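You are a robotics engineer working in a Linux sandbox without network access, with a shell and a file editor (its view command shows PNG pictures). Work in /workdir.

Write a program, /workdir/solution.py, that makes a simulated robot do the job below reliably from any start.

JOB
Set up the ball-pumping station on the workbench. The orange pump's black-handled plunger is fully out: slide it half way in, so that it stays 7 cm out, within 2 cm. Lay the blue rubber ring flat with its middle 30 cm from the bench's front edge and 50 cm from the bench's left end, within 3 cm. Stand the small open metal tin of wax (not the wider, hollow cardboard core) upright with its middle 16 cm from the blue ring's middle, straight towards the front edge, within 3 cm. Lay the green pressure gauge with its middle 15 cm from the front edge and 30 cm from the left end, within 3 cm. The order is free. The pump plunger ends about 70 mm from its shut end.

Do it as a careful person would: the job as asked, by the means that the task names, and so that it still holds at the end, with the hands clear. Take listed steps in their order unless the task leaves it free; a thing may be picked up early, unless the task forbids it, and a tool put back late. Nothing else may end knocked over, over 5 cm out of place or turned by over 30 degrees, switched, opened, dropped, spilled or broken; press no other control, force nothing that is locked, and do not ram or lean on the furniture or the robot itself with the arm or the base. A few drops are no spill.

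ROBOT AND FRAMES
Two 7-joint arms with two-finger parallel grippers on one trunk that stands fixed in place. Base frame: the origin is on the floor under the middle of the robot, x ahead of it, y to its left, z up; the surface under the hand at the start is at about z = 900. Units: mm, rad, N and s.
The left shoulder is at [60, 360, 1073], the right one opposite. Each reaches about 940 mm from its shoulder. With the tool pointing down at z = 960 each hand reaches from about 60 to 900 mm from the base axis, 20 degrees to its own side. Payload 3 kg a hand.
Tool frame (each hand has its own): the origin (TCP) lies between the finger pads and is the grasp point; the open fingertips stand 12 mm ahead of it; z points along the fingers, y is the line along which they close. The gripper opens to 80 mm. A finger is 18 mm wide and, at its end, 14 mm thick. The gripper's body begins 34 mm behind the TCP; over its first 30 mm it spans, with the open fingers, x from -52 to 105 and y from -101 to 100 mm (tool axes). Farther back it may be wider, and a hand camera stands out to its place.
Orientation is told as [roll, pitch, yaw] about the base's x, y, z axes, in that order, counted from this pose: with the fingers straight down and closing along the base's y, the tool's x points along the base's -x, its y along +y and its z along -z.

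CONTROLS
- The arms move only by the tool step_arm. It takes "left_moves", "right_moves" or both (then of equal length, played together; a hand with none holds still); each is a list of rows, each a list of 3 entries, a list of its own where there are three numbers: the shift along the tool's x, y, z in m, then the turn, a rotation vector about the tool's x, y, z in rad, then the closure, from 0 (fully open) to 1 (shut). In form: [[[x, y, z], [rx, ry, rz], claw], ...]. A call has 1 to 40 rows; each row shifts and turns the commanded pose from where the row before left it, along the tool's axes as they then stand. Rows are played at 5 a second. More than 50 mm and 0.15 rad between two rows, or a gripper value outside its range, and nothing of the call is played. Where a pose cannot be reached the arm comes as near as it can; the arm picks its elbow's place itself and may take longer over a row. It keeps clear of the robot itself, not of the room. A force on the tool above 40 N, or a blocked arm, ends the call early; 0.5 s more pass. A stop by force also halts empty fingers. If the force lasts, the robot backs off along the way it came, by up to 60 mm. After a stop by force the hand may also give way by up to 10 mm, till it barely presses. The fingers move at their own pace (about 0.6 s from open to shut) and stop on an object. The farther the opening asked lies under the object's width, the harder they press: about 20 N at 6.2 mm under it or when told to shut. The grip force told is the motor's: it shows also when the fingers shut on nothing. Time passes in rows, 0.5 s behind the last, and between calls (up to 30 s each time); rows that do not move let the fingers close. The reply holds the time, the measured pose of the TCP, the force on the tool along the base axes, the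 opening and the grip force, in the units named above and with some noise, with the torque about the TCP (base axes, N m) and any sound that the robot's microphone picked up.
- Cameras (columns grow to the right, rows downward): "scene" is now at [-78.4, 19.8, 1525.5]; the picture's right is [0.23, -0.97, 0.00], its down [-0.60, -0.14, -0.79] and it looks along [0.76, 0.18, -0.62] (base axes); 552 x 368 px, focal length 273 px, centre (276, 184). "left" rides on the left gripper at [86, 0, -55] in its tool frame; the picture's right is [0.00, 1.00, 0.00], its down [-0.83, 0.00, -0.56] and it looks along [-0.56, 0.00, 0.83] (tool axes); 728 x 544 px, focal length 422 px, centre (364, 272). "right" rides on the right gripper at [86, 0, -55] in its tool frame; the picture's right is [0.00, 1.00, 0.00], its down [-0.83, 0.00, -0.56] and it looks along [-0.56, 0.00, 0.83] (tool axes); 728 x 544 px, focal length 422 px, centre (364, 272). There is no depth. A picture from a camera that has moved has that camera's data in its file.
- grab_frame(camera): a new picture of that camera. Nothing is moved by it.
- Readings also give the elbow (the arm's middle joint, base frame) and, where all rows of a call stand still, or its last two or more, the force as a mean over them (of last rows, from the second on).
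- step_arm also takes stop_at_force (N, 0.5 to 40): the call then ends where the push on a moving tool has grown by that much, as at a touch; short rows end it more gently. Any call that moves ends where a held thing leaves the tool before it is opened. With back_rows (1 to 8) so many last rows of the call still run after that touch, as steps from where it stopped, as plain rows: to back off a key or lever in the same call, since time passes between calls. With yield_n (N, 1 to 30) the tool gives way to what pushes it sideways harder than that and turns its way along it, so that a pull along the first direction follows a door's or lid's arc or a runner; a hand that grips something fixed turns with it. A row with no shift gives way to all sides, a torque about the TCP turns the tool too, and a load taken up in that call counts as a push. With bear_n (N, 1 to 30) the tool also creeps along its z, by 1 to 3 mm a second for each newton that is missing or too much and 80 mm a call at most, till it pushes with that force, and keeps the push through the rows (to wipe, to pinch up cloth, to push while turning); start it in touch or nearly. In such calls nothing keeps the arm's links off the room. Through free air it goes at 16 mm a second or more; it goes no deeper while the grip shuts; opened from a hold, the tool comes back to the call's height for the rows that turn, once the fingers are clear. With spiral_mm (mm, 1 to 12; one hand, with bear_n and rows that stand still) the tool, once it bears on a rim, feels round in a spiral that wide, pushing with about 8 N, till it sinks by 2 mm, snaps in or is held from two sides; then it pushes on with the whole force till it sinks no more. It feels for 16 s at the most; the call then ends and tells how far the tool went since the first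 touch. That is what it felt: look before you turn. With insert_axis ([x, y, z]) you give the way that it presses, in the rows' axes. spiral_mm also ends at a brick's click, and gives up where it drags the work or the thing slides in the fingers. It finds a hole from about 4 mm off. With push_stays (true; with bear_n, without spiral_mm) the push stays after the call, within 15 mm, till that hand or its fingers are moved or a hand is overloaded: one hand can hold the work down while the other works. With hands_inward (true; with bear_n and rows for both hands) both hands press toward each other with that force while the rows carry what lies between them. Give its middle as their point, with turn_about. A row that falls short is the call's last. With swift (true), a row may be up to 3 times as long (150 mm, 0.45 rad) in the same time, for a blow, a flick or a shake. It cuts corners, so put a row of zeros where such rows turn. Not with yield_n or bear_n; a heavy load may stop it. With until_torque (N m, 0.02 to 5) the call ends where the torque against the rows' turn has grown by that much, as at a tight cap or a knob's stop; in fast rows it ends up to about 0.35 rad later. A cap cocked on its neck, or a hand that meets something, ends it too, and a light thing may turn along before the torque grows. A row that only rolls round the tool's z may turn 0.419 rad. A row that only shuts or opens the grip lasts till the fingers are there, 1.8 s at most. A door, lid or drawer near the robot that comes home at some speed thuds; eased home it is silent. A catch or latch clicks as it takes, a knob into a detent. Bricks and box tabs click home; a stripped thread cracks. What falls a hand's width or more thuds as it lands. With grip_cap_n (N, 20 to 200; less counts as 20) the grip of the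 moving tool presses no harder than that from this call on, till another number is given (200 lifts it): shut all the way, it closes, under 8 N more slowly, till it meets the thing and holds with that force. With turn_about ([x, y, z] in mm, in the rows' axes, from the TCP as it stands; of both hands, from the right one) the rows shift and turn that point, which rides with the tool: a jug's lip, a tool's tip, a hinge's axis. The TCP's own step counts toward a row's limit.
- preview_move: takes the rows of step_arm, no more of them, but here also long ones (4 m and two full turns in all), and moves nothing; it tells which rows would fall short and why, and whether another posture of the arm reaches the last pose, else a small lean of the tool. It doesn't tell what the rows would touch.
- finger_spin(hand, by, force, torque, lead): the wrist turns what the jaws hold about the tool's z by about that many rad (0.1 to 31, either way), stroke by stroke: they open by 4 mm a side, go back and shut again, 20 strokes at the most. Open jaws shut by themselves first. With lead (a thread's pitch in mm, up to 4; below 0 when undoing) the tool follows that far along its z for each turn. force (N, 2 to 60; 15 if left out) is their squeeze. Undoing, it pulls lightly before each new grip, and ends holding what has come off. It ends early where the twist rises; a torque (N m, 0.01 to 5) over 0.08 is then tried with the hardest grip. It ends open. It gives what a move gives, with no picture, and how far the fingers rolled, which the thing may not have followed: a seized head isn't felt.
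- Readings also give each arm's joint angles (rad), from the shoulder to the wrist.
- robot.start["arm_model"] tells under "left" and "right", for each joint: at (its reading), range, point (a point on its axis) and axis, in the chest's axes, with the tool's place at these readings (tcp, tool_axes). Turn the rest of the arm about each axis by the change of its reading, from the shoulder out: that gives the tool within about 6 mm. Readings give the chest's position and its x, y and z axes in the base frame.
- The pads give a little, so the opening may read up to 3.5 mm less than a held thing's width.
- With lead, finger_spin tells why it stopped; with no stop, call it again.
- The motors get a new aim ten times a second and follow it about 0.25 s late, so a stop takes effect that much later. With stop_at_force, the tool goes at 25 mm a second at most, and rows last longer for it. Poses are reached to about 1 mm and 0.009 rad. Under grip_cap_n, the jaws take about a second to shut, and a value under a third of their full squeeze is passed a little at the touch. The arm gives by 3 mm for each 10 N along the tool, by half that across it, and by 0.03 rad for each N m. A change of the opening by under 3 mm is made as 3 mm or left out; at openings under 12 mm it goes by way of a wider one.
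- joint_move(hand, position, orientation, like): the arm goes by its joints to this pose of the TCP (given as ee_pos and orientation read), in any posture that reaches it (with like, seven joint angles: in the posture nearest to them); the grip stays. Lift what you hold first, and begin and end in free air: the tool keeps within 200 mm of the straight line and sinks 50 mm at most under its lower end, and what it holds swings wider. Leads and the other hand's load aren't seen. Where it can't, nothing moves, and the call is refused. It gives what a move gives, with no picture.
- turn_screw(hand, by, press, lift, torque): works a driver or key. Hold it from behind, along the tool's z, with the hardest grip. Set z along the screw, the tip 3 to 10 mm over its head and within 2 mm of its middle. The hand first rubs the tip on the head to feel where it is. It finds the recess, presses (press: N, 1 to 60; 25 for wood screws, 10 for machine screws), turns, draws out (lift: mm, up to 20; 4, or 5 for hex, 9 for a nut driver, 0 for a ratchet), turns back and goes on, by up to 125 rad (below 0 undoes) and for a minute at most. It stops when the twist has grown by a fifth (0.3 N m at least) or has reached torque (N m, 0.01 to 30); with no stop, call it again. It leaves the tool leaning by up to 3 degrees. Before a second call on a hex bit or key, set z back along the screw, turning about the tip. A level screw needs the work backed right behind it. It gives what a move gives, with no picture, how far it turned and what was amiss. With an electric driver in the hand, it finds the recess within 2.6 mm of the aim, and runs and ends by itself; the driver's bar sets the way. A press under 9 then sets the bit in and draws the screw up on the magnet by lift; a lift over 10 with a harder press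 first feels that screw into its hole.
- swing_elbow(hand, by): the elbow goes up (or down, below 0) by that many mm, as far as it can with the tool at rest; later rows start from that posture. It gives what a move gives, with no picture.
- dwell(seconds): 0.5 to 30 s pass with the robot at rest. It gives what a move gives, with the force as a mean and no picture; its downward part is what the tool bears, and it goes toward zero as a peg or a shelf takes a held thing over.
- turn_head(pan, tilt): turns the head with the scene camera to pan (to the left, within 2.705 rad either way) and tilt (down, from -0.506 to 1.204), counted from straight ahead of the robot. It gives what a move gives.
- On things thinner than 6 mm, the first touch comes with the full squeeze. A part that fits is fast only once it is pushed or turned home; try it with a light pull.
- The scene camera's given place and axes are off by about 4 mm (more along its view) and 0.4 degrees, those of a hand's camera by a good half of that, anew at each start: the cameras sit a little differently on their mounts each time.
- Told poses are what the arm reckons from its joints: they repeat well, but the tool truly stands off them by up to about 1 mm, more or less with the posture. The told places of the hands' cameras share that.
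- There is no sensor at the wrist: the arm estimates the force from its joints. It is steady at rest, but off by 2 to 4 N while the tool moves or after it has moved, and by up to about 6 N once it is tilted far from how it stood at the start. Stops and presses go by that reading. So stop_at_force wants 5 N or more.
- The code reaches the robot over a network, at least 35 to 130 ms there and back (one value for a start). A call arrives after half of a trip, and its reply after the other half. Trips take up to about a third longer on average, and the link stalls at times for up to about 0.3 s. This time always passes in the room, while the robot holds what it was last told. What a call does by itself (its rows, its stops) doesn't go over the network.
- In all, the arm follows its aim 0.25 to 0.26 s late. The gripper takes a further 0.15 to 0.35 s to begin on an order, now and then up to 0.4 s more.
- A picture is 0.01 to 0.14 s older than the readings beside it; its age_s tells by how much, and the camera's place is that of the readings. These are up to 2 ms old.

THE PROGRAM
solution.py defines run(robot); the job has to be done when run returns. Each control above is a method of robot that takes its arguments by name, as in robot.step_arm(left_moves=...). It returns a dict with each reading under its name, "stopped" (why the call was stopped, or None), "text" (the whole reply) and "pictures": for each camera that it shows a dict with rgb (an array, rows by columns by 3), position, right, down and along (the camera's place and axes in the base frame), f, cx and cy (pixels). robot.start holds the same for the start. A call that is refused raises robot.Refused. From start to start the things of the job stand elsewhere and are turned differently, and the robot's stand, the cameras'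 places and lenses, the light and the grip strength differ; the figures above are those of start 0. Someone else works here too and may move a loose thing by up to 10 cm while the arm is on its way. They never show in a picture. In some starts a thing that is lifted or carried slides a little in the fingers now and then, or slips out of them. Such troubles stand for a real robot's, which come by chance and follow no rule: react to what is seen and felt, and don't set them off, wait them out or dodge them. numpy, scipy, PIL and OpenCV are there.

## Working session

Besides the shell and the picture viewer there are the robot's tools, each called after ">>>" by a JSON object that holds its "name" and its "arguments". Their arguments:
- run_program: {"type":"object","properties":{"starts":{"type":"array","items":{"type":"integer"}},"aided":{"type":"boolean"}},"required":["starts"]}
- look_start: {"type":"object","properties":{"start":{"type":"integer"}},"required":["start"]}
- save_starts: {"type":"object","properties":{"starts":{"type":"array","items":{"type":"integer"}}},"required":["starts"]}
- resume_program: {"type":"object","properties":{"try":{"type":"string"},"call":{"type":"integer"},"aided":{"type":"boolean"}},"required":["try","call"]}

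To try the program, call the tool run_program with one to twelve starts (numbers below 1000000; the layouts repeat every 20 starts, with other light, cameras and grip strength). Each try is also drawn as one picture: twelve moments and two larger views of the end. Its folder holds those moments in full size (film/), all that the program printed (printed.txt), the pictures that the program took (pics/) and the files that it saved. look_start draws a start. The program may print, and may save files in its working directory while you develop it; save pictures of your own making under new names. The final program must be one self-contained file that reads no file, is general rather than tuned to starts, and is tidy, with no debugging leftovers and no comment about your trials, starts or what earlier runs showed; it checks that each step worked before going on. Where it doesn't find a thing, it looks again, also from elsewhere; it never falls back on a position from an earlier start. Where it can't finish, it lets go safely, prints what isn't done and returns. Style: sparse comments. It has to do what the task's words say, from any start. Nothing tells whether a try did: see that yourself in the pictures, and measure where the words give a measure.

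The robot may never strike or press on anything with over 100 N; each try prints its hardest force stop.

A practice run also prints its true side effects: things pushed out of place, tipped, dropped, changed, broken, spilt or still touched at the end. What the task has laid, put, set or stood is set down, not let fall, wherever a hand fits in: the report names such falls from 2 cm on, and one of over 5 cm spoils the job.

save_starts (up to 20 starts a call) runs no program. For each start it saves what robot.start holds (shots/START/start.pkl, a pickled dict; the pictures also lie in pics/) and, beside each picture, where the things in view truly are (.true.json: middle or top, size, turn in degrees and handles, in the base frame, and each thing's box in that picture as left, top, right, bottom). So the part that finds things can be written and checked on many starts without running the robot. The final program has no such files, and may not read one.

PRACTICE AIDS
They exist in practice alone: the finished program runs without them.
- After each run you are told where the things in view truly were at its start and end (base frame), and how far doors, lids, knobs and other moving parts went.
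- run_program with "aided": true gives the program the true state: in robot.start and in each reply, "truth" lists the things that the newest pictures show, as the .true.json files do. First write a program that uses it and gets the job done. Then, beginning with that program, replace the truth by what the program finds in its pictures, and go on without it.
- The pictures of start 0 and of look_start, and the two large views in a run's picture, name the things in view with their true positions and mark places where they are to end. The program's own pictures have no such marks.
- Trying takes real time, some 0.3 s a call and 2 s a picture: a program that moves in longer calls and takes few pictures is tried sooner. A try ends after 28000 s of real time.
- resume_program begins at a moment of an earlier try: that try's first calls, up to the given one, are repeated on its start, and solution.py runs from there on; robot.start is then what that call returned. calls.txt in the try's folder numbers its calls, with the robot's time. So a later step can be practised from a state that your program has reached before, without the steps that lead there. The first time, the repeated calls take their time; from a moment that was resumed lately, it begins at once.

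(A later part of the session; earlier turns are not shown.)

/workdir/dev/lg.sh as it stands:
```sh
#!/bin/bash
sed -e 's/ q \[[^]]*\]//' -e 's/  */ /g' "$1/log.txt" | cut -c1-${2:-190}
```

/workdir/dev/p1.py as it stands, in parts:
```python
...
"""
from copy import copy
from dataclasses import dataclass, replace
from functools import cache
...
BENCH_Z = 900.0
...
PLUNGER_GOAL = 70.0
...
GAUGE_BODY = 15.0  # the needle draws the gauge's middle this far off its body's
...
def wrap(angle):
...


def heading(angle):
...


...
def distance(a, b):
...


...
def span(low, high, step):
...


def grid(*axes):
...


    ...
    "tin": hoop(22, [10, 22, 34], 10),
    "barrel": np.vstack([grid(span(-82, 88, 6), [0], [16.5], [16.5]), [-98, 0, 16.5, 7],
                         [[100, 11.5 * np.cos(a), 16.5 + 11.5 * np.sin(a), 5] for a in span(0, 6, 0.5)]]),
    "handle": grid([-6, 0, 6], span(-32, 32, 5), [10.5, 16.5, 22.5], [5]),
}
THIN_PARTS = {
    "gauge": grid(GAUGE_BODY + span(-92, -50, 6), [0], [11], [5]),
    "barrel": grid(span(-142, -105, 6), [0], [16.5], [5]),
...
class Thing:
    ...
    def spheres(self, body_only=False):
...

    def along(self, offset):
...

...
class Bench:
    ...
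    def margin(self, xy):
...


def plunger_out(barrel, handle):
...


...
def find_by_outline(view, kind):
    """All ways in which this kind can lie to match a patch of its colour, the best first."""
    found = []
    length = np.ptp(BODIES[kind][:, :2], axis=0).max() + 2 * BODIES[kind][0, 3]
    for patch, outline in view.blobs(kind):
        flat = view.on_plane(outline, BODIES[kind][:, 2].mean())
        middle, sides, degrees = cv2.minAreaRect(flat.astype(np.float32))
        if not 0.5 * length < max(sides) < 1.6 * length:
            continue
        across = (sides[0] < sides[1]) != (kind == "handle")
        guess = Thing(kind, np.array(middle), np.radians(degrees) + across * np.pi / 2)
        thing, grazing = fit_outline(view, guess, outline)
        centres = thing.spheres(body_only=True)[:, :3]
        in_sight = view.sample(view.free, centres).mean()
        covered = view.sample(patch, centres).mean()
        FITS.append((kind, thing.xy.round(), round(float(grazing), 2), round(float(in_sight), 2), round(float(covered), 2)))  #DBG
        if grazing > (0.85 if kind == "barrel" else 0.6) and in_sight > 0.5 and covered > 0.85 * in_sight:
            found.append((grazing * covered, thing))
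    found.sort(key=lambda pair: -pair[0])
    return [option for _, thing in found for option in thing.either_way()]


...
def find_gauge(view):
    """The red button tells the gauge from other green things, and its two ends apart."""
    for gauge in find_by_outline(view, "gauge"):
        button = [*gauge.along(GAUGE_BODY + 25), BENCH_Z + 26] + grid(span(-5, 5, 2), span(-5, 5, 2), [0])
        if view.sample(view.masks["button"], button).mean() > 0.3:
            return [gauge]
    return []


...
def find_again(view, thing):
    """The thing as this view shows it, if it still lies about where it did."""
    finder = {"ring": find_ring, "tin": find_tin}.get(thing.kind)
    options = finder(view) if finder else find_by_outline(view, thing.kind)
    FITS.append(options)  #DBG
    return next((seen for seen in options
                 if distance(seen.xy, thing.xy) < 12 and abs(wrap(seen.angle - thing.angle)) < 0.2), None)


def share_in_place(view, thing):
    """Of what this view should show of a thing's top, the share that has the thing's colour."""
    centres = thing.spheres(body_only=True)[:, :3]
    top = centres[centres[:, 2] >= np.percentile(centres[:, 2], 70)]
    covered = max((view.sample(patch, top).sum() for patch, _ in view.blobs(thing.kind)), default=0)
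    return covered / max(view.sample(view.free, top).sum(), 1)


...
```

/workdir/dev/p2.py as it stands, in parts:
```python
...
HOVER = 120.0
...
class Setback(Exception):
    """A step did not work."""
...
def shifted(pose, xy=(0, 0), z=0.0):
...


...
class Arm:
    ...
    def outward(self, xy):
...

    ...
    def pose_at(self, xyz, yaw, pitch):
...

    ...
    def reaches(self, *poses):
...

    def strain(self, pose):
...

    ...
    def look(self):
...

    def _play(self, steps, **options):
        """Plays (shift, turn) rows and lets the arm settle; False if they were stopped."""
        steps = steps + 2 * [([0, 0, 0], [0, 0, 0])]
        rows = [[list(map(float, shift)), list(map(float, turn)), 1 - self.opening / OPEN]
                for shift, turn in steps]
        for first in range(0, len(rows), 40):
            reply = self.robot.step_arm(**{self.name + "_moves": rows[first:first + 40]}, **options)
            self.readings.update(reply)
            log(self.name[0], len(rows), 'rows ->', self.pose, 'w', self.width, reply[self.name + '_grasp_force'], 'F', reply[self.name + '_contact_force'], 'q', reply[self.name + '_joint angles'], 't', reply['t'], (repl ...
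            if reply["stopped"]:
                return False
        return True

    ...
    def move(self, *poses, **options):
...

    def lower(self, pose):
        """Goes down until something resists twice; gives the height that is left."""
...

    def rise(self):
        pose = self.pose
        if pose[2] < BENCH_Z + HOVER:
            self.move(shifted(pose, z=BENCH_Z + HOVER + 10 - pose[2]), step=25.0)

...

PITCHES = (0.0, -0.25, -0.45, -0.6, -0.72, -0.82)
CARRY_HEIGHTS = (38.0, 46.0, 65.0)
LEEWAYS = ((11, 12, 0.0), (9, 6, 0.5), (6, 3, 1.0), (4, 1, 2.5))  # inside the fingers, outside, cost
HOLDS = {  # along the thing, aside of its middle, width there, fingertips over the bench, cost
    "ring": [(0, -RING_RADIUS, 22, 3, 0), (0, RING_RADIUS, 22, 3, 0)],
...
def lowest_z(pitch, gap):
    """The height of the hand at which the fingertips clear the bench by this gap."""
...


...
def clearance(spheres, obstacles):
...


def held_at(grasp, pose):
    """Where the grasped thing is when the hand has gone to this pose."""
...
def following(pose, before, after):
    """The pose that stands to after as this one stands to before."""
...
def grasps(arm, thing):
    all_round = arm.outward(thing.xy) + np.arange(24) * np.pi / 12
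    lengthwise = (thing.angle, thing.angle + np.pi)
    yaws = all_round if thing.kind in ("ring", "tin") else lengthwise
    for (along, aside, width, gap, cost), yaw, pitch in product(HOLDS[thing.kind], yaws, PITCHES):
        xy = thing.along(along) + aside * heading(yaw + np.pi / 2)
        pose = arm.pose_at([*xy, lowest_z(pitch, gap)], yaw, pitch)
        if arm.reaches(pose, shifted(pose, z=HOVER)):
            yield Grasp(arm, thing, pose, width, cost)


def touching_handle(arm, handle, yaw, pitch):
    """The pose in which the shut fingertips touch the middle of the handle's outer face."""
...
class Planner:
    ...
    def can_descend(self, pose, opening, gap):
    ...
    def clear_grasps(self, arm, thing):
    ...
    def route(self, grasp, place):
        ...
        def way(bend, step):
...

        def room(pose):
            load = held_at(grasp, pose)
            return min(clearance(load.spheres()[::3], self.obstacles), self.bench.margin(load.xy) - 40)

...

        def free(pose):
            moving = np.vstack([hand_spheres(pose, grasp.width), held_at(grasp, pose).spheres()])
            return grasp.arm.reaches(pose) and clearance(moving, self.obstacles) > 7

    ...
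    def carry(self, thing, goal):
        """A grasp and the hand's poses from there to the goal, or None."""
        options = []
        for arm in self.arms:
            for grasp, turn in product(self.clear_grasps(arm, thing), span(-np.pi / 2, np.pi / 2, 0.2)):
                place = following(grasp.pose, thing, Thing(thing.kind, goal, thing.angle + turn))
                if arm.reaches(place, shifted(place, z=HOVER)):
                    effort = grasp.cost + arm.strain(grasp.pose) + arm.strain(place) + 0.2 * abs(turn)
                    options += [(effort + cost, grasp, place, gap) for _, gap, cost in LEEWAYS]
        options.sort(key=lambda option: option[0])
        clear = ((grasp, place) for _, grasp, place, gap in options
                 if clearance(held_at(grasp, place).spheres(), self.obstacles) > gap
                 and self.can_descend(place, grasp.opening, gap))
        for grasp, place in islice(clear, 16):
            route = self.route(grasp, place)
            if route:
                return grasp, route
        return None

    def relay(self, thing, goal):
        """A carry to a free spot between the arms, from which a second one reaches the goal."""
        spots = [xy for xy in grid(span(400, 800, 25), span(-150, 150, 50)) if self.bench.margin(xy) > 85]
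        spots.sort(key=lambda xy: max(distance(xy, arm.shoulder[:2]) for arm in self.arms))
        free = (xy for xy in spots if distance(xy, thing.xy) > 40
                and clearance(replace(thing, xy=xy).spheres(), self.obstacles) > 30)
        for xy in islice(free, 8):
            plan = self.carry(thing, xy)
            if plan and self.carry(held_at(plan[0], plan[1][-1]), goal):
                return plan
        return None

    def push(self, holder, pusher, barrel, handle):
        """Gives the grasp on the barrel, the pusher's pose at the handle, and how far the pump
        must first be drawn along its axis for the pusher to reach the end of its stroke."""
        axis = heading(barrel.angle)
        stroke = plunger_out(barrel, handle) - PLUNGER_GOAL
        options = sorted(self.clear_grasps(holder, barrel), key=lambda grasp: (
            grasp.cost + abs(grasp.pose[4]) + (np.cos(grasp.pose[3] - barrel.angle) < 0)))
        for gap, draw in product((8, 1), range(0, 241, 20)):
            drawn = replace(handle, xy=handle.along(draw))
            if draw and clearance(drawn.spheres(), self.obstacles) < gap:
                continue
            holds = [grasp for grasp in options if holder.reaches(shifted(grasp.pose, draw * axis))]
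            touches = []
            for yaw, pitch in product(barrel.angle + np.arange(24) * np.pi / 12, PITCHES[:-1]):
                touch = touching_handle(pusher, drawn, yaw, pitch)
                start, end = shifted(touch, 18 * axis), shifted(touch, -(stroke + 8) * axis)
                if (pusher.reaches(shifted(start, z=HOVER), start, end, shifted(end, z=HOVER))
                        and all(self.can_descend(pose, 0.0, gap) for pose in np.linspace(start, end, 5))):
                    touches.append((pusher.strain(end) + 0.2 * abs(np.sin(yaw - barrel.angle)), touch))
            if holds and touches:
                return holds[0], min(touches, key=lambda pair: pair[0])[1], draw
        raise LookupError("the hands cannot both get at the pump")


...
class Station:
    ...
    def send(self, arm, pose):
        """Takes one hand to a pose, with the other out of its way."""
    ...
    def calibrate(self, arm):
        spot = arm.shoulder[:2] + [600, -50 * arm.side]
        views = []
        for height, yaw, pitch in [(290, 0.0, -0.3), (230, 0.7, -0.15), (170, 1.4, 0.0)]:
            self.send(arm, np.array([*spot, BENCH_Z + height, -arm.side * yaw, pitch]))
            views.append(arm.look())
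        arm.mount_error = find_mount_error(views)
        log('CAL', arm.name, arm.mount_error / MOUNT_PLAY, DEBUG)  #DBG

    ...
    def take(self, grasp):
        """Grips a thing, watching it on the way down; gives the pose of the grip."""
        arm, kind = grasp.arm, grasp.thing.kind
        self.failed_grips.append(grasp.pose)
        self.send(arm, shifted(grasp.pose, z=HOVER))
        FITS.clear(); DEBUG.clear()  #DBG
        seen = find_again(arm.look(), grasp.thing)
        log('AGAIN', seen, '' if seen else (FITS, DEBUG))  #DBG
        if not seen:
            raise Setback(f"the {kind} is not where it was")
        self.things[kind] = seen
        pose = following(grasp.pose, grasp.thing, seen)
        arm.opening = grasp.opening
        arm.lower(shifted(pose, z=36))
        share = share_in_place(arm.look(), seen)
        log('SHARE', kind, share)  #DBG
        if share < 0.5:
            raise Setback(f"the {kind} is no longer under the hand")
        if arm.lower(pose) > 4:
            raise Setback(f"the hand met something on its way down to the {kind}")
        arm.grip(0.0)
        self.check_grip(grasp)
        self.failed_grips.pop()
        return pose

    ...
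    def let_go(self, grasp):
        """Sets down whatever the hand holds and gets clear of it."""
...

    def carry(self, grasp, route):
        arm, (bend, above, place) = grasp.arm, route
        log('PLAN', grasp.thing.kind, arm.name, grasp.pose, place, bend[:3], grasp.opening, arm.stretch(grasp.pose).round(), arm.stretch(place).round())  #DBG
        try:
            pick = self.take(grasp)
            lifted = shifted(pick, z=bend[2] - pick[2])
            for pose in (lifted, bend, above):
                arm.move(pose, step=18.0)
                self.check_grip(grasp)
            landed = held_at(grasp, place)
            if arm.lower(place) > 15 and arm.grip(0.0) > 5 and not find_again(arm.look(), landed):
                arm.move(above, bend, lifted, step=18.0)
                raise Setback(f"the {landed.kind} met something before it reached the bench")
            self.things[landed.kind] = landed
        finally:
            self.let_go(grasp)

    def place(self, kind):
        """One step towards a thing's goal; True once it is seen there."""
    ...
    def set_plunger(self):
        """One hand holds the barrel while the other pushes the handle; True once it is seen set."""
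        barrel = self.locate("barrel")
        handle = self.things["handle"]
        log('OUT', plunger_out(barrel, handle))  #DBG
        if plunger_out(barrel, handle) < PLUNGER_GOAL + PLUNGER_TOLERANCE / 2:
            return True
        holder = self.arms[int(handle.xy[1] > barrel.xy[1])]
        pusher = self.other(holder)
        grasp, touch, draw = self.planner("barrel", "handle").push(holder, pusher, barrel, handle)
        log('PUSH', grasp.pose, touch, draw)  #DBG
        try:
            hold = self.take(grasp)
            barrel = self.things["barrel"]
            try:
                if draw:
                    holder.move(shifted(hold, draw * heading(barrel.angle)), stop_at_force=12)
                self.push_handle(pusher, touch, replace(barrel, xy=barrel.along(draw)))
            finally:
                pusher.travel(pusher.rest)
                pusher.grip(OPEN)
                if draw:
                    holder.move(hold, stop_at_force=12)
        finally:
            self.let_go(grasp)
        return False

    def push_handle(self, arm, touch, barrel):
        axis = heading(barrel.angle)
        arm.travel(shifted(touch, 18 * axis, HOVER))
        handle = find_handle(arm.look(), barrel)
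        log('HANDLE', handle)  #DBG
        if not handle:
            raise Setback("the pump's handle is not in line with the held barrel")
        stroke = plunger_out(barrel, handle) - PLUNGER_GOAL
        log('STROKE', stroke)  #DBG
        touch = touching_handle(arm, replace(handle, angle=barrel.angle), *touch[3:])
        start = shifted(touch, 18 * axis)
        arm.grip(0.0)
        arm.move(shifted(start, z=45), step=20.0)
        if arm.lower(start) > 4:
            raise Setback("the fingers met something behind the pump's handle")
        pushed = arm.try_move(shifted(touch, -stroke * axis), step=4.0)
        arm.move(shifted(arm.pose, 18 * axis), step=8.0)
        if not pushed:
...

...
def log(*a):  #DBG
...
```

>>> {"name": "run_program", "arguments": {"starts": [91,111,131,151,94,114]}}

```text
start 91: the program ran to its end; ended at 421 s after 177 calls; force stops 0; side effects: none; picture: runs/013_start91/film.png
truly, at the start (base frame, mm): pump plunger middle [750.0, -182.0, 916.0], slid to 140.0 (shut 0.0, open 140.0); ball ring middle [633.0, -147.0, 911.0], turned 180.0 degrees; free end of the workbench top [875.0, 285.0, 900.0], turned 180.0 degrees; open wax tin middle [870.0, -130.0, 921.0], turned 180.0 degrees; pressure gauge middle [821.0, -353.0, 911.0], turned 180.0 degrees; ball pump middle [750.0, -455.0, 916.0], turned 180.0 degrees; bleed button middle [821.0, -305.0, 925.0], slid to -0.0 (shut 0.0, open 3.0)
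truly, at the end (base frame, mm): pump plunger middle [751.0, -252.0, 916.0], slid to 69.6 (shut 0.0, open 140.0); ball ring middle [798.0, 102.0, 911.0], turned 166.0 degrees; free end of the workbench top [875.0, 285.0, 900.0], turned 180.0 degrees; open wax tin middle [637.0, 103.0, 921.0], turned -180.0 degrees; pressure gauge middle [650.0, 293.0, 911.0], turned -180.0 degrees; bleed button middle [650.0, 341.0, 925.0], slid to -0.0 (shut 0.0, open 3.0); ball pump middle [749.0, -455.0, 916.0], turned 180.0 degrees; empty tape core middle [810.0, -520.0, 925.0], turned 180.0 degrees
truly, parts that move: pump plunger slides from 0 (shut) to 140 (open) mm: 140 at the start, 69.6 to 140 on the way, 69.6 at the end; bleed button slides from 0 (shut) to 3 (open) mm: -0 at the start, -0 to -0 on the way, -0 at the end
ring: stopped in row 4 (left hand): the held thing left the tool; the commanded pose is now the measured one; looking again
ring: stopped in row 9 (left hand): the held thing left the tool; the commanded pose is now the measured one; looking again
The station is set up.

start 111: the program ran to its end; ended at 333 s after 136 calls; force stops 0; side effects: none; picture: runs/013_start111/film.png
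truly, at the start (base frame, mm): pump plunger middle [750.0, -181.0, 916.0], slid to 140.0 (shut 0.0, open 140.0); ball ring middle [633.0, -147.0, 911.0], turned -180.0 degrees; free end of the workbench top [875.0, 285.0, 900.0], turned -180.0 degrees; open wax tin middle [870.0, -130.0, 921.0], turned -180.0 degrees; pressure gauge middle [821.0, -352.0, 911.0], turned -180.0 degrees; ball pump middle [750.0, -455.0, 916.0], turned -180.0 degrees; bleed button middle [821.0, -305.0, 925.0], slid to -0.0 (shut 0.0, open 3.0); empty tape core middle [810.0, -520.0, 925.0], turned -180.0 degrees
truly, at the end (base frame, mm): pump plunger middle [751.0, -251.0, 916.0], slid to 70.3 (shut 0.0, open 140.0); ball ring middle [800.0, 102.0, 911.0], turned -177.0 degrees; free end of the workbench top [875.0, 285.0, 900.0], turned -180.0 degrees; open wax tin middle [640.0, 102.0, 921.0], turned -179.0 degrees; pressure gauge middle [651.0, 294.0, 911.0], turned -179.0 degrees; bleed button middle [651.0, 342.0, 925.0], slid to -0.0 (shut 0.0, open 3.0); ball pump middle [750.0, -455.0, 916.0], turned 180.0 degrees
truly, parts that move: pump plunger slides from 0 (shut) to 140 (open) mm: 140 at the start, 70.3 to 140 on the way, 70.3 at the end; bleed button slides from 0 (shut) to 3 (open) mm: -0 at the start, -0 to -0 on the way, -0 at the end
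The station is set up.

start 131: the program ran to its end; ended at 325 s after 136 calls; force stops 0; side effects: none; picture: runs/013_start131/film.png
truly, at the start (base frame, mm): pump plunger middle [750.0, -181.0, 916.0], slid to 140.0 (shut 0.0, open 140.0); ball ring middle [633.0, -147.0, 911.0], turned -180.0 degrees; free end of the workbench top [875.0, 285.0, 900.0], turned -180.0 degrees; open wax tin middle [870.0, -130.0, 921.0], turned -180.0 degrees; pressure gauge middle [821.0, -352.0, 911.0], turned -180.0 degrees; ball pump middle [750.0, -455.0, 916.0], turned -180.0 degrees; bleed button middle [821.0, -305.0, 925.0], slid to -0.0 (shut 0.0, open 3.0); empty tape core middle [810.0, -520.0, 925.0], turned -180.0 degrees
truly, at the end (base frame, mm): pump plunger middle [750.0, -252.0, 916.0], slid to 69.6 (shut 0.0, open 140.0); ball ring middle [799.0, 98.0, 911.0], turned 179.0 degrees; free end of the workbench top [875.0, 285.0, 900.0], turned -180.0 degrees; open wax tin middle [640.0, 99.0, 921.0], turned -179.0 degrees; pressure gauge middle [650.0, 295.0, 911.0], turned -176.0 degrees; bleed button middle [647.0, 342.0, 925.0], slid to -0.0 (shut 0.0, open 3.0); ball pump middle [750.0, -455.0, 916.0], turned 180.0 degrees; empty tape core middle [810.0, -520.0, 925.0], turned -180.0 degrees
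truly, parts that move: pump plunger slides from 0 (shut) to 140 (open) mm: 140 at the start, 69.6 to 140 on the way, 69.6 at the end; bleed button slides from 0 (shut) to 3 (open) mm: -0 at the start, -0 to -0 on the way, -0 at the end
The station is set up.

start 151: the program ran to its end; ended at 335 s after 136 calls; force stops 0; side effects: none; picture: runs/013_start151/film.png
truly, at the start (base frame, mm): pump plunger middle [750.0, -181.0, 916.0], slid to 140.0 (shut 0.0, open 140.0); ball ring middle [633.0, -147.0, 911.0], turned -180.0 degrees; free end of the workbench top [875.0, 285.0, 900.0], turned -180.0 degrees; open wax tin middle [870.0, -130.0, 921.0], turned -180.0 degrees; pressure gauge middle [821.0, -352.0, 911.0], turned -180.0 degrees; bleed button middle [821.0, -305.0, 925.0], slid to -0.0 (shut 0.0, open 3.0); ball pump middle [750.0, -455.0, 916.0], turned -180.0 degrees; empty tape core middle [810.0, -520.0, 925.0], turned -180.0 degrees
truly, at the end (base frame, mm): pump plunger middle [750.0, -251.0, 916.0], slid to 69.9 (shut 0.0, open 140.0); ball ring middle [798.0, 99.0, 911.0], turned 180.0 degrees; free end of the workbench top [875.0, 285.0, 900.0], turned -180.0 degrees; open wax tin middle [640.0, 99.0, 921.0], turned 180.0 degrees; pressure gauge middle [649.0, 294.0, 911.0], turned -179.0 degrees; bleed button middle [648.0, 341.0, 925.0], slid to -0.0 (shut 0.0, open 3.0); ball pump middle [749.0, -455.0, 916.0], turned 180.0 degrees
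truly, parts that move: pump plunger slides from 0 (shut) to 140 (open) mm: 140 at the start, 69.9 to 140 on the way, 69.9 at the end; bleed button slides from 0 (shut) to 3 (open) mm: -0 at the start, -0 to -0 on the way, -0 at the end
The station is set up.

start 94: the program ran to its end; ended at 337 s after 136 calls; force stops 0; side effects: none; picture: runs/013_start94/film.png
truly, at the start (base frame, mm): pump plunger middle [750.0, -131.0, 916.0], slid to 140.0 (shut 0.0, open 140.0); ball ring middle [626.0, -94.0, 911.0], turned -180.0 degrees; free end of the workbench top [875.0, 335.0, 900.0], turned -180.0 degrees; open wax tin middle [870.0, -80.0, 921.0], turned -180.0 degrees; pressure gauge middle [683.0, -450.0, 911.0], turned -180.0 degrees; bleed button middle [683.0, -403.0, 925.0], slid to -0.0 (shut 0.0, open 3.0); ball pump middle [750.0, -405.0, 916.0], turned -180.0 degrees; empty tape core middle [810.0, -470.0, 925.0], turned -180.0 degrees
truly, at the end (base frame, mm): pump plunger middle [749.0, -202.0, 916.0], slid to 69.5 (shut 0.0, open 140.0); ball ring middle [799.0, 153.0, 911.0], turned -176.0 degrees; free end of the workbench top [875.0, 335.0, 900.0], turned -180.0 degrees; open wax tin middle [639.0, 153.0, 921.0], turned 180.0 degrees; pressure gauge middle [651.0, 344.0, 911.0], turned -178.0 degrees; bleed button middle [650.0, 391.0, 925.0], slid to -0.0 (shut 0.0, open 3.0); ball pump middle [750.0, -405.0, 916.0], turned -180.0 degrees; empty tape core middle [810.0, -470.0, 925.0], turned -180.0 degrees
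truly, parts that move: pump plunger slides from 0 (shut) to 140 (open) mm: 140 at the start, 69.5 to 140 on the way, 69.5 at the end; bleed button slides from 0 (shut) to 3 (open) mm: -0 at the start, -0 to -0 on the way, -0 at the end
The station is set up.

start 114: the program ran to its end; ended at 370 s after 153 calls; force stops 0; side effects: none; picture: runs/013_start114/film.png
truly, at the start (base frame, mm): pump plunger middle [750.0, -132.0, 916.0], slid to 140.0 (shut 0.0, open 140.0); ball ring middle [626.0, -94.0, 911.0], turned 180.0 degrees; free end of the workbench top [875.0, 335.0, 900.0], turned 180.0 degrees; open wax tin middle [870.0, -80.0, 921.0], turned 180.0 degrees; pressure gauge middle [683.0, -451.0, 911.0], turned 180.0 degrees; bleed button middle [683.0, -403.0, 925.0], slid to -0.0 (shut 0.0, open 3.0); ball pump middle [750.0, -405.0, 916.0], turned 180.0 degrees; empty tape core middle [810.0, -470.0, 925.0], turned 180.0 degrees
truly, at the end (base frame, mm): pump plunger middle [750.0, -201.0, 916.0], slid to 71.5 (shut 0.0, open 140.0); ball ring middle [799.0, 152.0, 911.0], turned -174.0 degrees; free end of the workbench top [875.0, 335.0, 900.0], turned 180.0 degrees; open wax tin middle [642.0, 152.0, 921.0], turned 180.0 degrees; pressure gauge middle [651.0, 345.0, 911.0], turned 180.0 degrees; bleed button middle [651.0, 393.0, 925.0], slid to -0.0 (shut 0.0, open 3.0); ball pump middle [749.0, -406.0, 916.0], turned 180.0 degrees; empty tape core middle [810.0, -470.0, 925.0], turned 180.0 degrees
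truly, parts that move: pump plunger slides from 0 (shut) to 140 (open) mm: 140 at the start, 71.5 to 140 on the way, 71.5 at the end; bleed button slides from 0 (shut) to 3 (open) mm: -0 at the start, -0 to -0 on the way, -0 at the end
ring: stopped in row 14 (left hand): the held thing left the tool; the commanded pose is now the measured one; looking again
The station is set up.
```

```bash
cd /workdir && for d in runs/011_start54 runs/012_start74 runs/011_start59; do dev/lg.sh $d 130 | sed -n '/PLAN tin/,$p' | grep -B1 -A2 "the held\|stopped in" | cut -c1-100;  dev/lg.sh $d 100 | grep "AGAIN.*tin"; done
```

```text
r 5 rows -> [868.6 -79.7 964. 3.47 -0.45] w 63.0 42.0 F [-0.1, 1.0, -2.3] t 230.3 
r 16 rows -> [794.8 -20. 964.4 3.47 -0.45] w 0.0 28.8 F [0.2, -0.2, -1.6] t 232.2 stopped in row 6 (
r 5 rows -> [795.1 -20.1 964.6 3.47 -0.44] w 0.0 28.7 F [0.1, 0.0, -1.8] t 233.8 
r 5 rows -> [795.1 -20.1 964.6 3.47 -0.44] w 22.0 0.0 F [0.1, 0.0, -1.8] t 235.9 
AGAIN Thing(kind='tin', xy=array([868.79, -79.54]), angle=0.0, lift=0.0) 
AGAIN Thing(kind='tin', xy=array([829.26, -42.81]), angle=0.0, lift=0.0) 
r 10 rows -> [752.9 -6.4 964.6 3.48 -0.45] w 63.1 32.1 F [0.8, -1.0, -3.8] t 367.9 
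r 13 rows -> [718.4 41.1 964.4 3.47 -0.45] w 51.7 0.1 F [0.6, -1.4, -2.1] t 369.0 stopped in row 4 (
r 5 rows -> [718.6 41.6 964.6 3.47 -0.45] w 0.0 24.0 F [-0.1, -0.7, -1.7] t 370.6 
r 5 rows -> [718.6 41.6 964.7 3.47 -0.45] w 22.0 0.1 F [-0.1, -0.5, -1.7] t 372.6 
AGAIN Thing(kind='tin', xy=array([869.88, -81.58]), angle=0.0, lift=0.0) 
AGAIN Thing(kind='tin', xy=array([744.86, 2.1 ]), angle=0.0, lift=0.0) 
r 5 rows -> [867.6 -80.9 964.6 3.47 -0.45] w 62.8 27.3 F [-2.6, 0.3, 0.3] t 306.7 
r 16 rows -> [779.6 -9.9 965.3 3.47 -0.45] w 0.0 18.9 F [-1.7, -0.3, -0.6] t 308.8 stopped in row 7 
r 5 rows -> [779.7 -9.9 965.2 3.47 -0.45] w 0.0 19.5 F [-1.6, -0.4, -0.8] t 310.3 
r 5 rows -> [779.7 -9.8 965.2 3.47 -0.45] w 21.8 0.1 F [-1.7, -0.4, -0.7] t 312.3 
--
r 11 rows -> [686.3 57.2 965.3 3.55 -0.45] w 62.4 26.6 F [-1.0, 0.4, -1.1] t 360.6 
r 8 rows -> [645. 136. 965.2 3.54 -0.45] w 0.0 21.2 F [-2.2, -0.2, -1.2] t 362.2 stopped in row 6 (r
r 5 rows -> [645. 135.9 965.3 3.55 -0.45] w 0.0 21.2 F [-2.2, 0.0, -0.9] t 363.8 
r 5 rows -> [645. 135.9 965.3 3.55 -0.45] w 21.8 0.2 F [-2.2, -0.2, -0.9] t 365.7 
AGAIN Thing(kind='tin', xy=array([868.22, -80.8 ]), angle=0.0, lift=0.0) 
AGAIN Thing(kind='tin', xy=array([813.55, -37.11]), angle=0.0, lift=0.0) 
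AGAIN Thing(kind='tin', xy=array([665.27, 86.79]), angle=0.0, lift=0.0) 
```

```bash
cd /workdir && for d in runs/009* runs/01*; do grep -A4 STROKE $d/log.txt | sed -n '4,5p' | sed 's/.* F \(\[[^]]*\]\).*/\1/' | awk -F, '{printf "%s", $2}'; echo -n " |"; done; echo; for d in runs/01*; do grep -A2 "SHARE barrel" $d/log.txt | tail -1| sed 's/.* w \([0-9. ]*\) F.*/\1/' | awk '{printf "%s ", $2}'; done; echo; grep -h "SHARE" runs/013*/log.txt | awk '{print $2, $3}' | sort | uniq -c; grep -h "stopped in" runs/01*/log.txt | grep -v "held thing" | sed -e 's/ q \[[^]]*\]//' -e 's/  */ /g' | cut -c1-150
```

```text
 -1.6 2.5 | 0.1 4.1 | 1.2 4.5 | 0.3 2.2 | -1.5 3.9 | -0.3 1.5 | -1.8 2.3 | 0.3 4.7 | -1.6 1.9 | -0.1 2.7 | 1.0 4.5 | 1.1 4.1 | 0.1 4.3 | -0.9 3.2 | -0.1 3.6 | 0.9 4.3 | -1.8 -0.2 | -1.5 1.5 | 3.5 6.4 | -0.4 4.7 | 0.2 1.3 | -2.8 -0.8 | 2.5 4.7 | 0.9 5.3 | -1.7 -0.3 | -0.8 3.7 | 0.9 4.5 | -1.4 2.0 | -2.6 1.3 |
0.1 0.0 0.1 0.1 0.0 0.1 0.1 0.0 0.0 0.2 0.1 0.1 0.0 0.1 0.0 0.0 0.0 20.5 32.0 44.1 20.9 41.2 34.9 34.7 27.1 
      6 barrel 1.0
     12 gauge 1.0
      9 ring 1.0
      6 tin 1.0
r 12 rows -> [639.1 100.5 958.4 3.41 -0.45] w 7.1 0.1 F [-0.2, -0.3, -0.5] t 264.0 stopped in row 4 (right hand): the force on the tool changed by as 
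r 10 rows -> [638.8 100.5 958.4 3.42 -0.45] w 0.0 24.3 F [0.1, -0.2, -2.0] t 265.1 stopped in row 3 (right hand): the force on the tool changed by as 
r 15 rows -> [922.3 -80.3 927.8 3.46 -0.82] w 79.9 0.1 F [-0.9, 0.9, 2.2] t 255.6 stopped in row 15 (right hand): the force on the tool changed by as 
r 12 rows -> [636.8 98.9 927.2 3.42 -0.45] w 62.6 29.4 F [0.8, 1.3, -0.7] t 340.0 stopped in row 12 (right hand): the force on the tool changed by as 
r 12 rows -> [599.6 12.8 915.8 1.58 0. ] w 42.0 43.0 F [0.7, -0.1, 1.3] t 116.3 stopped in row 12 (right hand): the force on the tool changed by as mu
l 12 rows -> [752.9 132.8 915.3 -1.2 -0. ] w 21.1 26.9 F [-0.4, 0.1, -0.3] t 75.8 stopped in row 12 (left hand): the force on the tool changed by as m
```

```bash
cd /workdir && dev/lg.sh runs/010_start48 150 | grep -A12 "PLAN tin"; grep -A4 "PLAN tin" runs/010_start48/log.txt | tail -1 | cut -c100-400; sed -n '/^# -* the job/,$p' dev/p2.py | grep -v DBG | sed -n '1,45p' >/dev/null; awk 'length>110' <(cat dev/p1.py dev/p2.py | grep -v '#DBG')
```

```text
PLAN tin right [920.48 -78.56 926.77 3.46 -0.82] [689.55 152.03 926.77 3.65 -0.82] [725.02 76.73 964.77 3.56 -0.82] 697.0 605.0
r 41 rows -> [ 920.6 -78.8 1047.2 3.46 -0.82] w 79.9 0.1 F [-0.5, -1.6, 1.1] t 249.0 
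r 41 rows -> [ 920.7 -79.2 1047.7 3.46 -0.83] w 79.9 0.1 F [-0.9, -1.0, 1.6] t 249.8 
AGAIN Thing(kind='tin', xy=array([921.35, -80.25]), angle=0.0, lift=0.0) 
r 6 rows -> [921.1 -80.5 977.2 3.45 -0.82] w 79.9 0.0 F [0.6, 0.5, 1.4] t 252.1 
r 15 rows -> [922.3 -80.3 927.8 3.46 -0.82] w 79.9 0.1 F [-0.9, 0.9, 2.2] t 255.6 stopped in row 15 (right hand): the force on the tool changed by as 
SHARE tin 0.9285714285714286
r 5 rows -> [922.3 -80.3 927.8 3.46 -0.82] w 62.9 39.8 F [-1.7, 1.0, 1.9] t 257.7 
r 5 rows -> [921.2 -79.8 964.6 3.46 -0.82] w 62.9 39.7 F [-0.2, -1.3, -2.8] t 259.3 
r 16 rows -> [725.3 77.2 965. 3.55 -0.82] w 62.9 40.3 F [0.8, -1.2, 0.6] t 263.0 
r 7 rows -> [689.4 152.3 965.2 3.65 -0.82] w 62.9 40.6 F [0.3, -2.9, -0.4] t 265.0 
r 12 rows -> [689.6 151.7 928. 3.65 -0.82] w 62.9 40.1 F [1.5, 0.4, 1.3] t 267.9 
r 5 rows -> [689.4 151.6 927.4 3.65 -0.82] w 79.9 0.1 F [0.5, -0.4, 1.3] t 269.9 
1, 0.995, -0.061, 0.278, -3.103] t 252.1  
```

```bash
cd /workdir && python - <<'E'
from dev.ed import Ed
with Ed('dev/p1.py') as e:
    e.rep('from copy import copy\n','from contextlib import contextmanager\nfrom copy import copy\n')
with Ed('dev/p2.py') as e:
    e.rep('''        xy = thing.along(along) + aside * heading(yaw + np.pi / 2)
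        pose = arm.pose_at([*xy, lowest_z(pitch, gap)], yaw, pitch)
''','''        tips = thing.along(along) + aside * heading(yaw + np.pi / 2)
        xy = tips - 8 * np.sin(pitch) * heading(yaw)
        pose = arm.pose_at([*xy, lowest_z(pitch, gap)], yaw, pitch)
''')
    e.rep('''    def rise(self):''','''    def descend(self, pose):
        if self.lower(pose) > 4:
            raise Setback(f"the {self.name} hand met something on its way down")

    def rise(self):''')
    e.rep('''        self.failed_grips.append(grasp.pose)
        self.send(''','''        self.send(''')
    e.rep('''        self.failed_grips.pop()
''','')
    e.rep('''        arm.lower(shifted(pose, z=36))
        share = share_in_place(arm.look(), seen)
        log('SHARE', kind, share)  #DBG
        if share < 0.5:
''','''        arm.descend(shifted(pose, z=36))
        if share_in_place(arm.look(), seen) < 0.5:
''')
    e.rep('''        if arm.lower(pose) > 4:
            raise Setback(f"the hand met something on its way down to the {kind}")
''','''        arm.descend(pose)
''')
    e.rep('''        arm.move(shifted(start, z=45), step=20.0)
        if arm.lower(start) > 4:
            raise Setback("the fingers met something behind the pump's handle")
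''','''        arm.descend(start)
''')
    e.rep('''    def carry(self, grasp, route):''','''    @contextmanager
    def holding(self, grasp):
        pose = None
        try:
            pose = self.take(grasp)
            yield pose
        finally:
            if pose is None:
                self.failed_grips.append(grasp.pose)
            self.let_go(grasp)

    def carry(self, grasp, route):''')
    e.rep('''        try:
            pick = self.take(grasp)
''','''        with self.holding(grasp) as pick:
''')
    e.rep('''            self.things[landed.kind] = landed
        finally:
            self.let_go(grasp)
''','''            self.things[landed.kind] = landed
''')
    e.rep('''        try:
            hold = self.take(grasp)
''','''        with self.holding(grasp) as hold:
''')
    e.rep('''        finally:
            self.let_go(grasp)
        return False
''','''        return False
''')
E
cat dev/p1.py dev/p2.py | grep -v '#DBG' > dev/final.py; awk 'length>100 {print NR": "$0}' dev/final.py; python -m pyflakes dev/final.py 2>&1 | head; python -m pycodestyle --max-line-length=100 dev/final.py 2>&1 | head -3
```

```text
75:                          [[100, 11.5 * np.cos(a), 16.5 + 11.5 * np.sin(a), 5] for a in span(0, 6, 0.5)]]),
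218:             outline = np.vstack(cv2.findContours(patch, cv2.RETR_LIST, cv2.CHAIN_APPROX_NONE)[0])[:, 0]
228:     marks, looks = cv2.SIFT_create(2500, contrastThreshold=0.02).detectAndCompute(np.uint8(grain), wood)
288:         if grazing > (0.85 if kind == "barrel" else 0.6) and in_sight > 0.5 and covered > 0.85 * in_sight:
301:         button = [*gauge.along(GAUGE_BODY + 25), BENCH_Z + 26] + grid(span(-5, 5, 2), span(-5, 5, 2), [0])
369:                  if distance(seen.xy, thing.xy) < 12 and abs(wrap(seen.angle - thing.angle)) < 0.2), None)
491:         for back, pitch in [(30, -0.3), (70, -0.2)] + [(back, -0.1) for back in range(120, 1200, 40)]:
563: LEEWAYS = ((11, 12, 0.0), (9, 6, 0.5), (6, 3, 1.0), (4, 1, 2.5))  # inside the fingers, outside, cost
658:             failures = sum(distance(grasp.pose[:2], pose[:2]) < 12 and abs(grasp.pose[3] - pose[3]) < 0.4
675:             return min(clearance(load.spheres()[::3], self.obstacles), self.bench.margin(load.xy) - 40)
679:             return length * (1 + np.mean([max(45 - room(pose), 0) ** 2 for pose in way(bend, 25)]) / 400)
685:         bends = [shifted((pick + place) / 2, xy) for xy in grid(span(-160, 160, 40), span(-160, 160, 40))]
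696:             for grasp, turn in product(self.clear_grasps(arm, thing), span(-np.pi / 2, np.pi / 2, 0.2)):
699:                     effort = grasp.cost + arm.strain(grasp.pose) + arm.strain(place) + 0.2 * abs(turn)
713:         spots = [xy for xy in grid(span(400, 800, 25), span(-150, 150, 50)) if self.bench.margin(xy) > 85]
740:                         and all(self.can_descend(pose, 0.0, gap) for pose in np.linspace(start, end, 5))):
741:                     touches.append((pusher.strain(end) + 0.2 * abs(np.sin(yaw - barrel.angle)), touch))
777:         return Planner(self.arms, self.bench, np.vstack([np.empty((0, 4)), *others]), self.failed_grips)
809:         """Looks at one spot after another, then at all from another side; gives the kinds not seen."""
python3.13: No module named pyflakes
python3.13: No module named pycodestyle
```

```bash
cd /workdir && python - <<'E'
from dev.ed import Ed
with Ed('dev/p1.py') as e:
    e.cut('''    "barrel": np.vstack([grid(span(-82''','''    "handle": grid([-6''','''    "barrel": np.vstack([
        [-98, 0, 16.5, 7],
        grid(span(-82, 88, 6), [0], [16.5], [16.5]),
        [[100, *11.5 * heading(a) + [0, 16.5], 5] for a in span(0, 6, 0.5)],
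    ]),
''')
    e.rep('''            outline = np.vstack(cv2.findContours(patch, cv2.RETR_LIST, cv2.CHAIN_APPROX_NONE)[0])[:, 0]
''','''            contours, _ = cv2.findContours(patch, cv2.RETR_LIST, cv2.CHAIN_APPROX_NONE)
            outline = np.vstack(contours)[:, 0]
''')
    e.rep('''    marks, looks = cv2.SIFT_create(2500, contrastThreshold=0.02).detectAndCompute(np.uint8(grain), wood)
''','''    sift = cv2.SIFT_create(2500, contrastThreshold=0.02)
    marks, looks = sift.detectAndCompute(np.uint8(grain), wood)
''')
    e.rep('''        if grazing > (0.85 if kind == "barrel" else 0.6) and in_sight''','''        if grazing > least_grazing and in_sight''')
    e.rep('''    found = []
    length =''','''    found = []
    least_grazing = 0.85 if kind == "barrel" else 0.6
    length =''')
    e.rep('''    for gauge in find_by_outline(view, "gauge"):
        button = [*gauge.along(GAUGE_BODY + 25), BENCH_Z + 26] + grid(span(-5, 5, 2), span(-5, 5, 2), [0])
''','''    square = grid(span(-5, 5, 2), span(-5, 5, 2), [0])
    for gauge in find_by_outline(view, "gauge"):
        button = square + [*gauge.along(GAUGE_BODY + 25), BENCH_Z + 26]
''')
    e.cut('''    options = finder(view) if finder''','''def share_in_place''','''    for seen in finder(view) if finder else find_by_outline(view, thing.kind):
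        if distance(seen.xy, thing.xy) < 12 and abs(wrap(seen.angle - thing.angle)) < 0.2:
            return seen
    return None


''')
with Ed('dev/p2.py') as e:
    e.rep('''        for back, pitch in [(30, -0.3), (70, -0.2)] + [(back, -0.1) for back in range(120, 1200, 40)]:
''','''        stands = [(30, -0.3), (70, -0.2)] + [(back, -0.1) for back in range(120, 1200, 40)]
        for back, pitch in stands:
''')
    e.rep('''LEEWAYS = ((11, 12, 0.0), (9, 6, 0.5), (6, 3, 1.0), (4, 1, 2.5))  # inside the fingers, outside, cost
''','''LEEWAYS = ((11, 12, 0), (9, 6, 0.5), (6, 3, 1), (4, 1, 2.5))  # inside the fingers, outside, cost
''')
    e.rep('''            failures = sum(distance(grasp.pose[:2], pose[:2]) < 12 and abs(grasp.pose[3] - pose[3]) < 0.4
                           for pose in self.failed)
''','''            failures = sum(distance(grasp.pose[:2], pose[:2]) < 12
                           and abs(grasp.pose[3] - pose[3]) < 0.4 for pose in self.failed)
''')
    e.cut('''        def room(pose):''','''        def free(pose):''','''        def crowding(pose):
            load = held_at(grasp, pose)
            room = clearance(load.spheres()[::3], self.obstacles)
            return max(45 - room, 85 - self.bench.margin(load.xy), 0) ** 2 / 400

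        def cost(bend):
            length = distance(pick[:2], bend[:2]) + distance(bend[:2], place[:2])
            return length * (1 + np.mean([crowding(pose) for pose in way(bend, 25)]))

''')
    e.rep('''        bends = [shifted((pick + place) / 2, xy) for xy in grid(span(-160, 160, 40), span(-160, 160, 40))]
''','''        detours = span(-160, 160, 40)
        bends = [shifted((pick + place) / 2, xy) for xy in grid(detours, detours)]
''')
    e.cut('''        options = []
        for arm in self.arms:
            for grasp, turn in product(self.clear''','''        options.sort(key=lambda option: option[0])''','''        options = []
        turns = span(-np.pi / 2, np.pi / 2, 0.2)
        for arm in self.arms:
            for grasp, turn in product(self.clear_grasps(arm, thing), turns):
                place = following(grasp.pose, thing, Thing(thing.kind, goal, thing.angle + turn))
                if not arm.reaches(place, shifted(place, z=HOVER)):
                    continue
                effort = grasp.cost + arm.strain(grasp.pose) + arm.strain(place) + 0.2 * abs(turn)
                options += [(effort + cost, grasp, place, gap) for _, gap, cost in LEEWAYS]
''')
    e.cut('''        spots = [xy for xy in grid(span(400, 800, 25)''','''        for xy in islice(free, 8)''','''        spots = sorted(grid(span(400, 800, 25), span(-150, 150, 50)),
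                       key=lambda xy: max(distance(xy, arm.shoulder[:2]) for arm in self.arms))
        free = (xy for xy in spots if self.bench.margin(xy) > 85 and distance(xy, thing.xy) > 40
                and clearance(replace(thing, xy=xy).spheres(), self.obstacles) > 30)
''')
    e.cut('''    def push(self, holder''','''        raise LookupError("the hands cannot''','''    def touch(self, arm, handle, stroke, gap):
        """The easiest pose at the handle from which this arm can make the stroke, or None."""
        axis = heading(handle.angle)
        options = []
        for yaw, pitch in product(handle.angle + ALL_ROUND, PITCHES[:-1]):
            touch = touching_handle(arm, handle, yaw, pitch)
            start, end = shifted(touch, RUN_UP * axis), shifted(touch, -(stroke + 8) * axis)
            if not arm.reaches(shifted(start, z=HOVER), start, end, shifted(end, z=HOVER)):
                continue
            if all(self.can_descend(pose, 0.0, gap) for pose in np.linspace(start, end, 5)):
                options.append((arm.strain(end) + 0.2 * abs(np.sin(yaw - handle.angle)), touch))
        return min(options, key=lambda option: option[0])[1] if options else None

    def push(self, holder, pusher, barrel, handle):
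        """Gives the grasp on the barrel, the pusher's pose at the handle, and how far the pump
        must first be drawn along its axis for the pusher to reach the end of its stroke."""
        axis = heading(barrel.angle)
        stroke = plunger_out(barrel, handle) - PLUNGER_GOAL
        holds = sorted(self.clear_grasps(holder, barrel), key=lambda grasp: (
            grasp.cost + abs(grasp.pose[4]) + (np.cos(grasp.pose[3] - barrel.angle) < 0)))
        for gap, draw in product((8, 1), range(0, 241, 20)):
            drawn = replace(handle, xy=handle.along(draw))
            if draw and clearance(drawn.spheres(), self.obstacles) < gap:
                continue
            touch = self.touch(pusher, drawn, stroke, gap)
            for grasp in holds:
                if touch is not None and holder.reaches(shifted(grasp.pose, draw * axis)):
                    return grasp, touch, draw
''')
    e.rep('''    all_round = arm.outward(thing.xy) + np.arange(24) * np.pi / 12
    lengthwise = (thing.angle, thing.angle + np.pi)
    yaws = all_round if thing.kind in ("ring", "tin") else lengthwise
''','''    lengthwise = (thing.angle, thing.angle + np.pi)
    yaws = arm.outward(thing.xy) + ALL_ROUND if thing.kind in ("ring", "tin") else lengthwise
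''')
    e.rep('''PITCHES = (0.0''','''ALL_ROUND = np.arange(24) * np.pi / 12
PITCHES = (0.0''')
    e.rep('''CARRY_HEIGHTS = (38.0, 46.0, 65.0)
''','''CARRY_HEIGHTS = (38.0, 46.0, 65.0)
RUN_UP = 18.0
''')
    e.s=e.s.replace('18 * axis','RUN_UP * axis')
    e.rep('''"""Looks at one spot after another, then at all from another side; gives the kinds not seen."""''','''"""Looks at each spot, then at each from another side; gives the kinds not seen."""''')
E
cat dev/p1.py dev/p2.py | grep -v '#DBG' > dev/final.py; awk 'length>100 {print NR": "$0}' dev/final.py; wc dev/final.py; cat dev/p1.py dev/p2.py > solution.py; python dev/test_plan.py 0 5 8 11 14;  sed -n '/^# -* the job/,$p' dev/final.py | sed -n '80,260p'
```

```text
798:         return Planner(self.arms, self.bench, np.vstack([np.empty((0, 4)), *others]), self.failed_grips)
 1009  4860 42689 dev/final.py
0 ring: l y-1.2>-1.2 p0.0 w22+11 h38 1.8s | gauge: r y1.6>1.6 p0.0 w42+11 h38 0.3s, l y-1.6>-1.6 p0.0 w42+11 h38 0.2s | push [1.57 0.  ] [-3.67 -0.72] 0 0.1s | tin: r y3.5>3.5 p-0.45 w62+11 h38 0.2s
5 ring: l y-0.5>-0.5 p0.0 w22+11 h38 1.2s | gauge: r y1.6>1.6 p0.0 w42+11 h38 0.4s, l y-1.6>-1.6 p0.0 w42+11 h38 0.2s | push [1.57 0.  ] [-3.67 -0.25] 0 0.2s | tin: l y-3.5>-3.3 p-0.45 w62+11 h38 0.2s
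8 ring: l y-1.6>-1.6 p0.0 w22+11 h38 0.8s | gauge: r y1.6>1.6 p0.0 w42+11 h38 0.3s, l y-1.6>-1.6 p0.0 w42+11 h38 0.2s | push [1.57 0.  ] [-3.67 -0.72] 0 0.1s | tin: r y3.5>3.5 p-0.72 w62+11 h38 0.1s
11 ring: l y-1.5>-1.5 p0.0 w22+11 h38 1.0s | gauge: r y1.6>1.6 p0.0 w42+9 h46 0.4s, l y-1.6>-1.6 p0.0 w42+11 h38 0.1s | push [1.57 0.  ] [-3.67 -0.72] 0 0.1s | tin: r y3.4>3.4 p-0.45 w62+11 h38 0.2s
14 ring: l y-1.2>-1.2 p0.0 w22+11 h38 1.1s | gauge: r y1.6>1.6 p0.0 w42+6 h38 0.4s, l y-1.6>-1.6 p0.0 w42+11 h38 0.2s | push [1.57 0.  ] [-3.67 -0.72] 0 0.1s | tin: r y3.5>3.5 p-0.45 w62+11 h38 0.2s
            spots = [last] + sorted(spots, key=lambda spot: distance(spot, last))
        if self.search([kind], spots):
            raise LookupError(f"the {kind} was not found")
        return self.things[kind]

    def goal(self, kind):
        if kind == "tin":
            ring = self.locate("ring")
            if distance(ring.xy, self.goal("ring")) > PLACE_TOLERANCE:
                ring = Thing("ring", self.goal("ring"))
            return ring.xy - TIN_FROM_RING * heading(self.bench.angle)
        return self.bench.point(*(RING_GOAL if kind == "ring" else GAUGE_GOAL))

    def take(self, grasp):
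        """Grips a thing, watching it on the way down; gives the pose of the grip."""
        arm, kind = grasp.arm, grasp.thing.kind
        self.send(arm, shifted(grasp.pose, z=HOVER))
        seen = find_again(arm.look(), grasp.thing)
        if not seen:
            raise Setback(f"the {kind} is not where it was")
        self.things[kind] = seen
        pose = following(grasp.pose, grasp.thing, seen)
        arm.opening = grasp.opening
        arm.descend(shifted(pose, z=36))
        if share_in_place(arm.look(), seen) < 0.5:
            raise Setback(f"the {kind} is no longer under the hand")
        arm.descend(pose)
        arm.grip(0.0)
        self.check_grip(grasp)
        return pose

    def check_grip(self, grasp):
        if not -9 < grasp.arm.width - grasp.width < 6:
            raise Setback(f"the {grasp.thing.kind} is not in the grip")

    def let_go(self, grasp):
        """Sets down whatever the hand holds and gets clear of it."""
        arm = grasp.arm
        if arm.opening == 0:
            height = arm.pose[2] - grasp.pose[2]
            if height > 2.5 and arm.grip(0.0) > 1:
                arm.lower(shifted(arm.pose, z=-height))
            arm.grip(min(OPEN, arm.width + 2 * grasp.play))
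        arm.rise()
        arm.grip(OPEN)

    @contextmanager
    def holding(self, grasp):
        pose = None
        try:
            pose = self.take(grasp)
            yield pose
        finally:
            if pose is None:
                self.failed_grips.append(grasp.pose)
            self.let_go(grasp)

    def carry(self, grasp, route):
        arm, (bend, above, place) = grasp.arm, route
        with self.holding(grasp) as pick:
            lifted = shifted(pick, z=bend[2] - pick[2])
            for pose in (lifted, bend, above):
                arm.move(pose, step=18.0)
                self.check_grip(grasp)
            landed = held_at(grasp, place)
            if arm.lower(place) > 15 and arm.grip(0.0) > 5 and not find_again(arm.look(), landed):
                arm.move(above, bend, lifted, step=18.0)
                raise Setback(f"the {landed.kind} met something before it reached the bench")
            self.things[landed.kind] = landed

    def place(self, kind):
        """One step towards a thing's goal; True once it is seen there."""
        goal = self.goal(kind)
        thing = self.locate(kind)
        if distance(thing.xy, goal) < PLACE_TOLERANCE / 2.5:
            return True
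        planner = self.planner(kind)
        plan = planner.carry(thing, goal) or planner.relay(thing, goal)
        if not plan:
            raise LookupError(f"no way was found to move the {kind}")
        self.carry(*plan)
        return False

    def set_plunger(self):
        """One hand holds the barrel while the other pushes the handle; True once it is seen set."""
        barrel = self.locate("barrel")
        handle = self.things["handle"]
        if plunger_out(barrel, handle) < PLUNGER_GOAL + PLUNGER_TOLERANCE / 2:
            return True
        holder = self.arms[int(handle.xy[1] > barrel.xy[1])]
        pusher = self.other(holder)
        grasp, touch, draw = self.planner("barrel", "handle").push(holder, pusher, barrel, handle)
        with self.holding(grasp) as hold:
            barrel = self.things["barrel"]
            try:
                if draw:
                    holder.move(shifted(hold, draw * heading(barrel.angle)), stop_at_force=12)
                self.push_handle(pusher, touch, replace(barrel, xy=barrel.along(draw)))
            finally:
                pusher.travel(pusher.rest)
                pusher.grip(OPEN)
                if draw:
                    holder.move(hold, stop_at_force=12)
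        return False

    def push_handle(self, arm, touch, barrel):
        axis = heading(barrel.angle)
        arm.travel(shifted(touch, RUN_UP * axis, HOVER))
        handle = find_handle(arm.look(), barrel)
        if not handle:
            raise Setback("the pump's handle is not in line with the held barrel")
        stroke = plunger_out(barrel, handle) - PLUNGER_GOAL
        touch = touching_handle(arm, replace(handle, angle=barrel.angle), *touch[3:])
        start = shifted(touch, RUN_UP * axis)
        arm.grip(0.0)
        arm.descend(start)
        pushed = arm.try_move(shifted(touch, -stroke * axis), step=4.0)
        arm.move(shifted(arm.pose, RUN_UP * axis), step=8.0)
        if not pushed:
            raise Setback("the plunger did not go in as far as it should")

    def work_on(self, part):
        for _ in range(ATTEMPTS):
            try:
                if self.set_plunger() if part == "plunger" else self.place(part):
                    return
            except self.setbacks as setback:
                print(f"{part}: {setback}; looking again")
            except LookupError as dead_end:
                print(f"{part}: {dead_end}")
                return

    def error(self, part):
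        """How far a part of the job is off, in a fresh picture, as a share of its tolerance."""
        try:
            if part == "plunger":
                out = plunger_out(self.locate("barrel"), self.things["handle"])
                return abs(out - PLUNGER_GOAL) / PLUNGER_TOLERANCE
            return distance(self.goal(part), self.locate(part).xy) / PLACE_TOLERANCE
        except (LookupError, *self.setbacks):
            return np.inf


def run(robot):
    station = Station(robot)
    errors = dict.fromkeys(("ring", "gauge", "plunger", "tin"), np.inf)
    try:
        for arm in reversed(station.arms):
            station.calibrate(arm)
        station.measure_bench()
        station.survey()
        for _ in range(ROUNDS):
            for part in [part for part, error in errors.items() if error > 0.6]:
                station.work_on(part)
            errors = {part: station.error(part) for part in errors}
            if max(errors.values()) <= 0.6:
                break
        for arm in station.arms:
            arm.travel(arm.rest)
    except (LookupError, *station.setbacks) as setback:
        print(f"Stopped: {setback}")
    undone = [part for part, error in errors.items() if error > 1]
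    print("Not done: " + ", ".join(undone) if undone else "The station is set up.")
```

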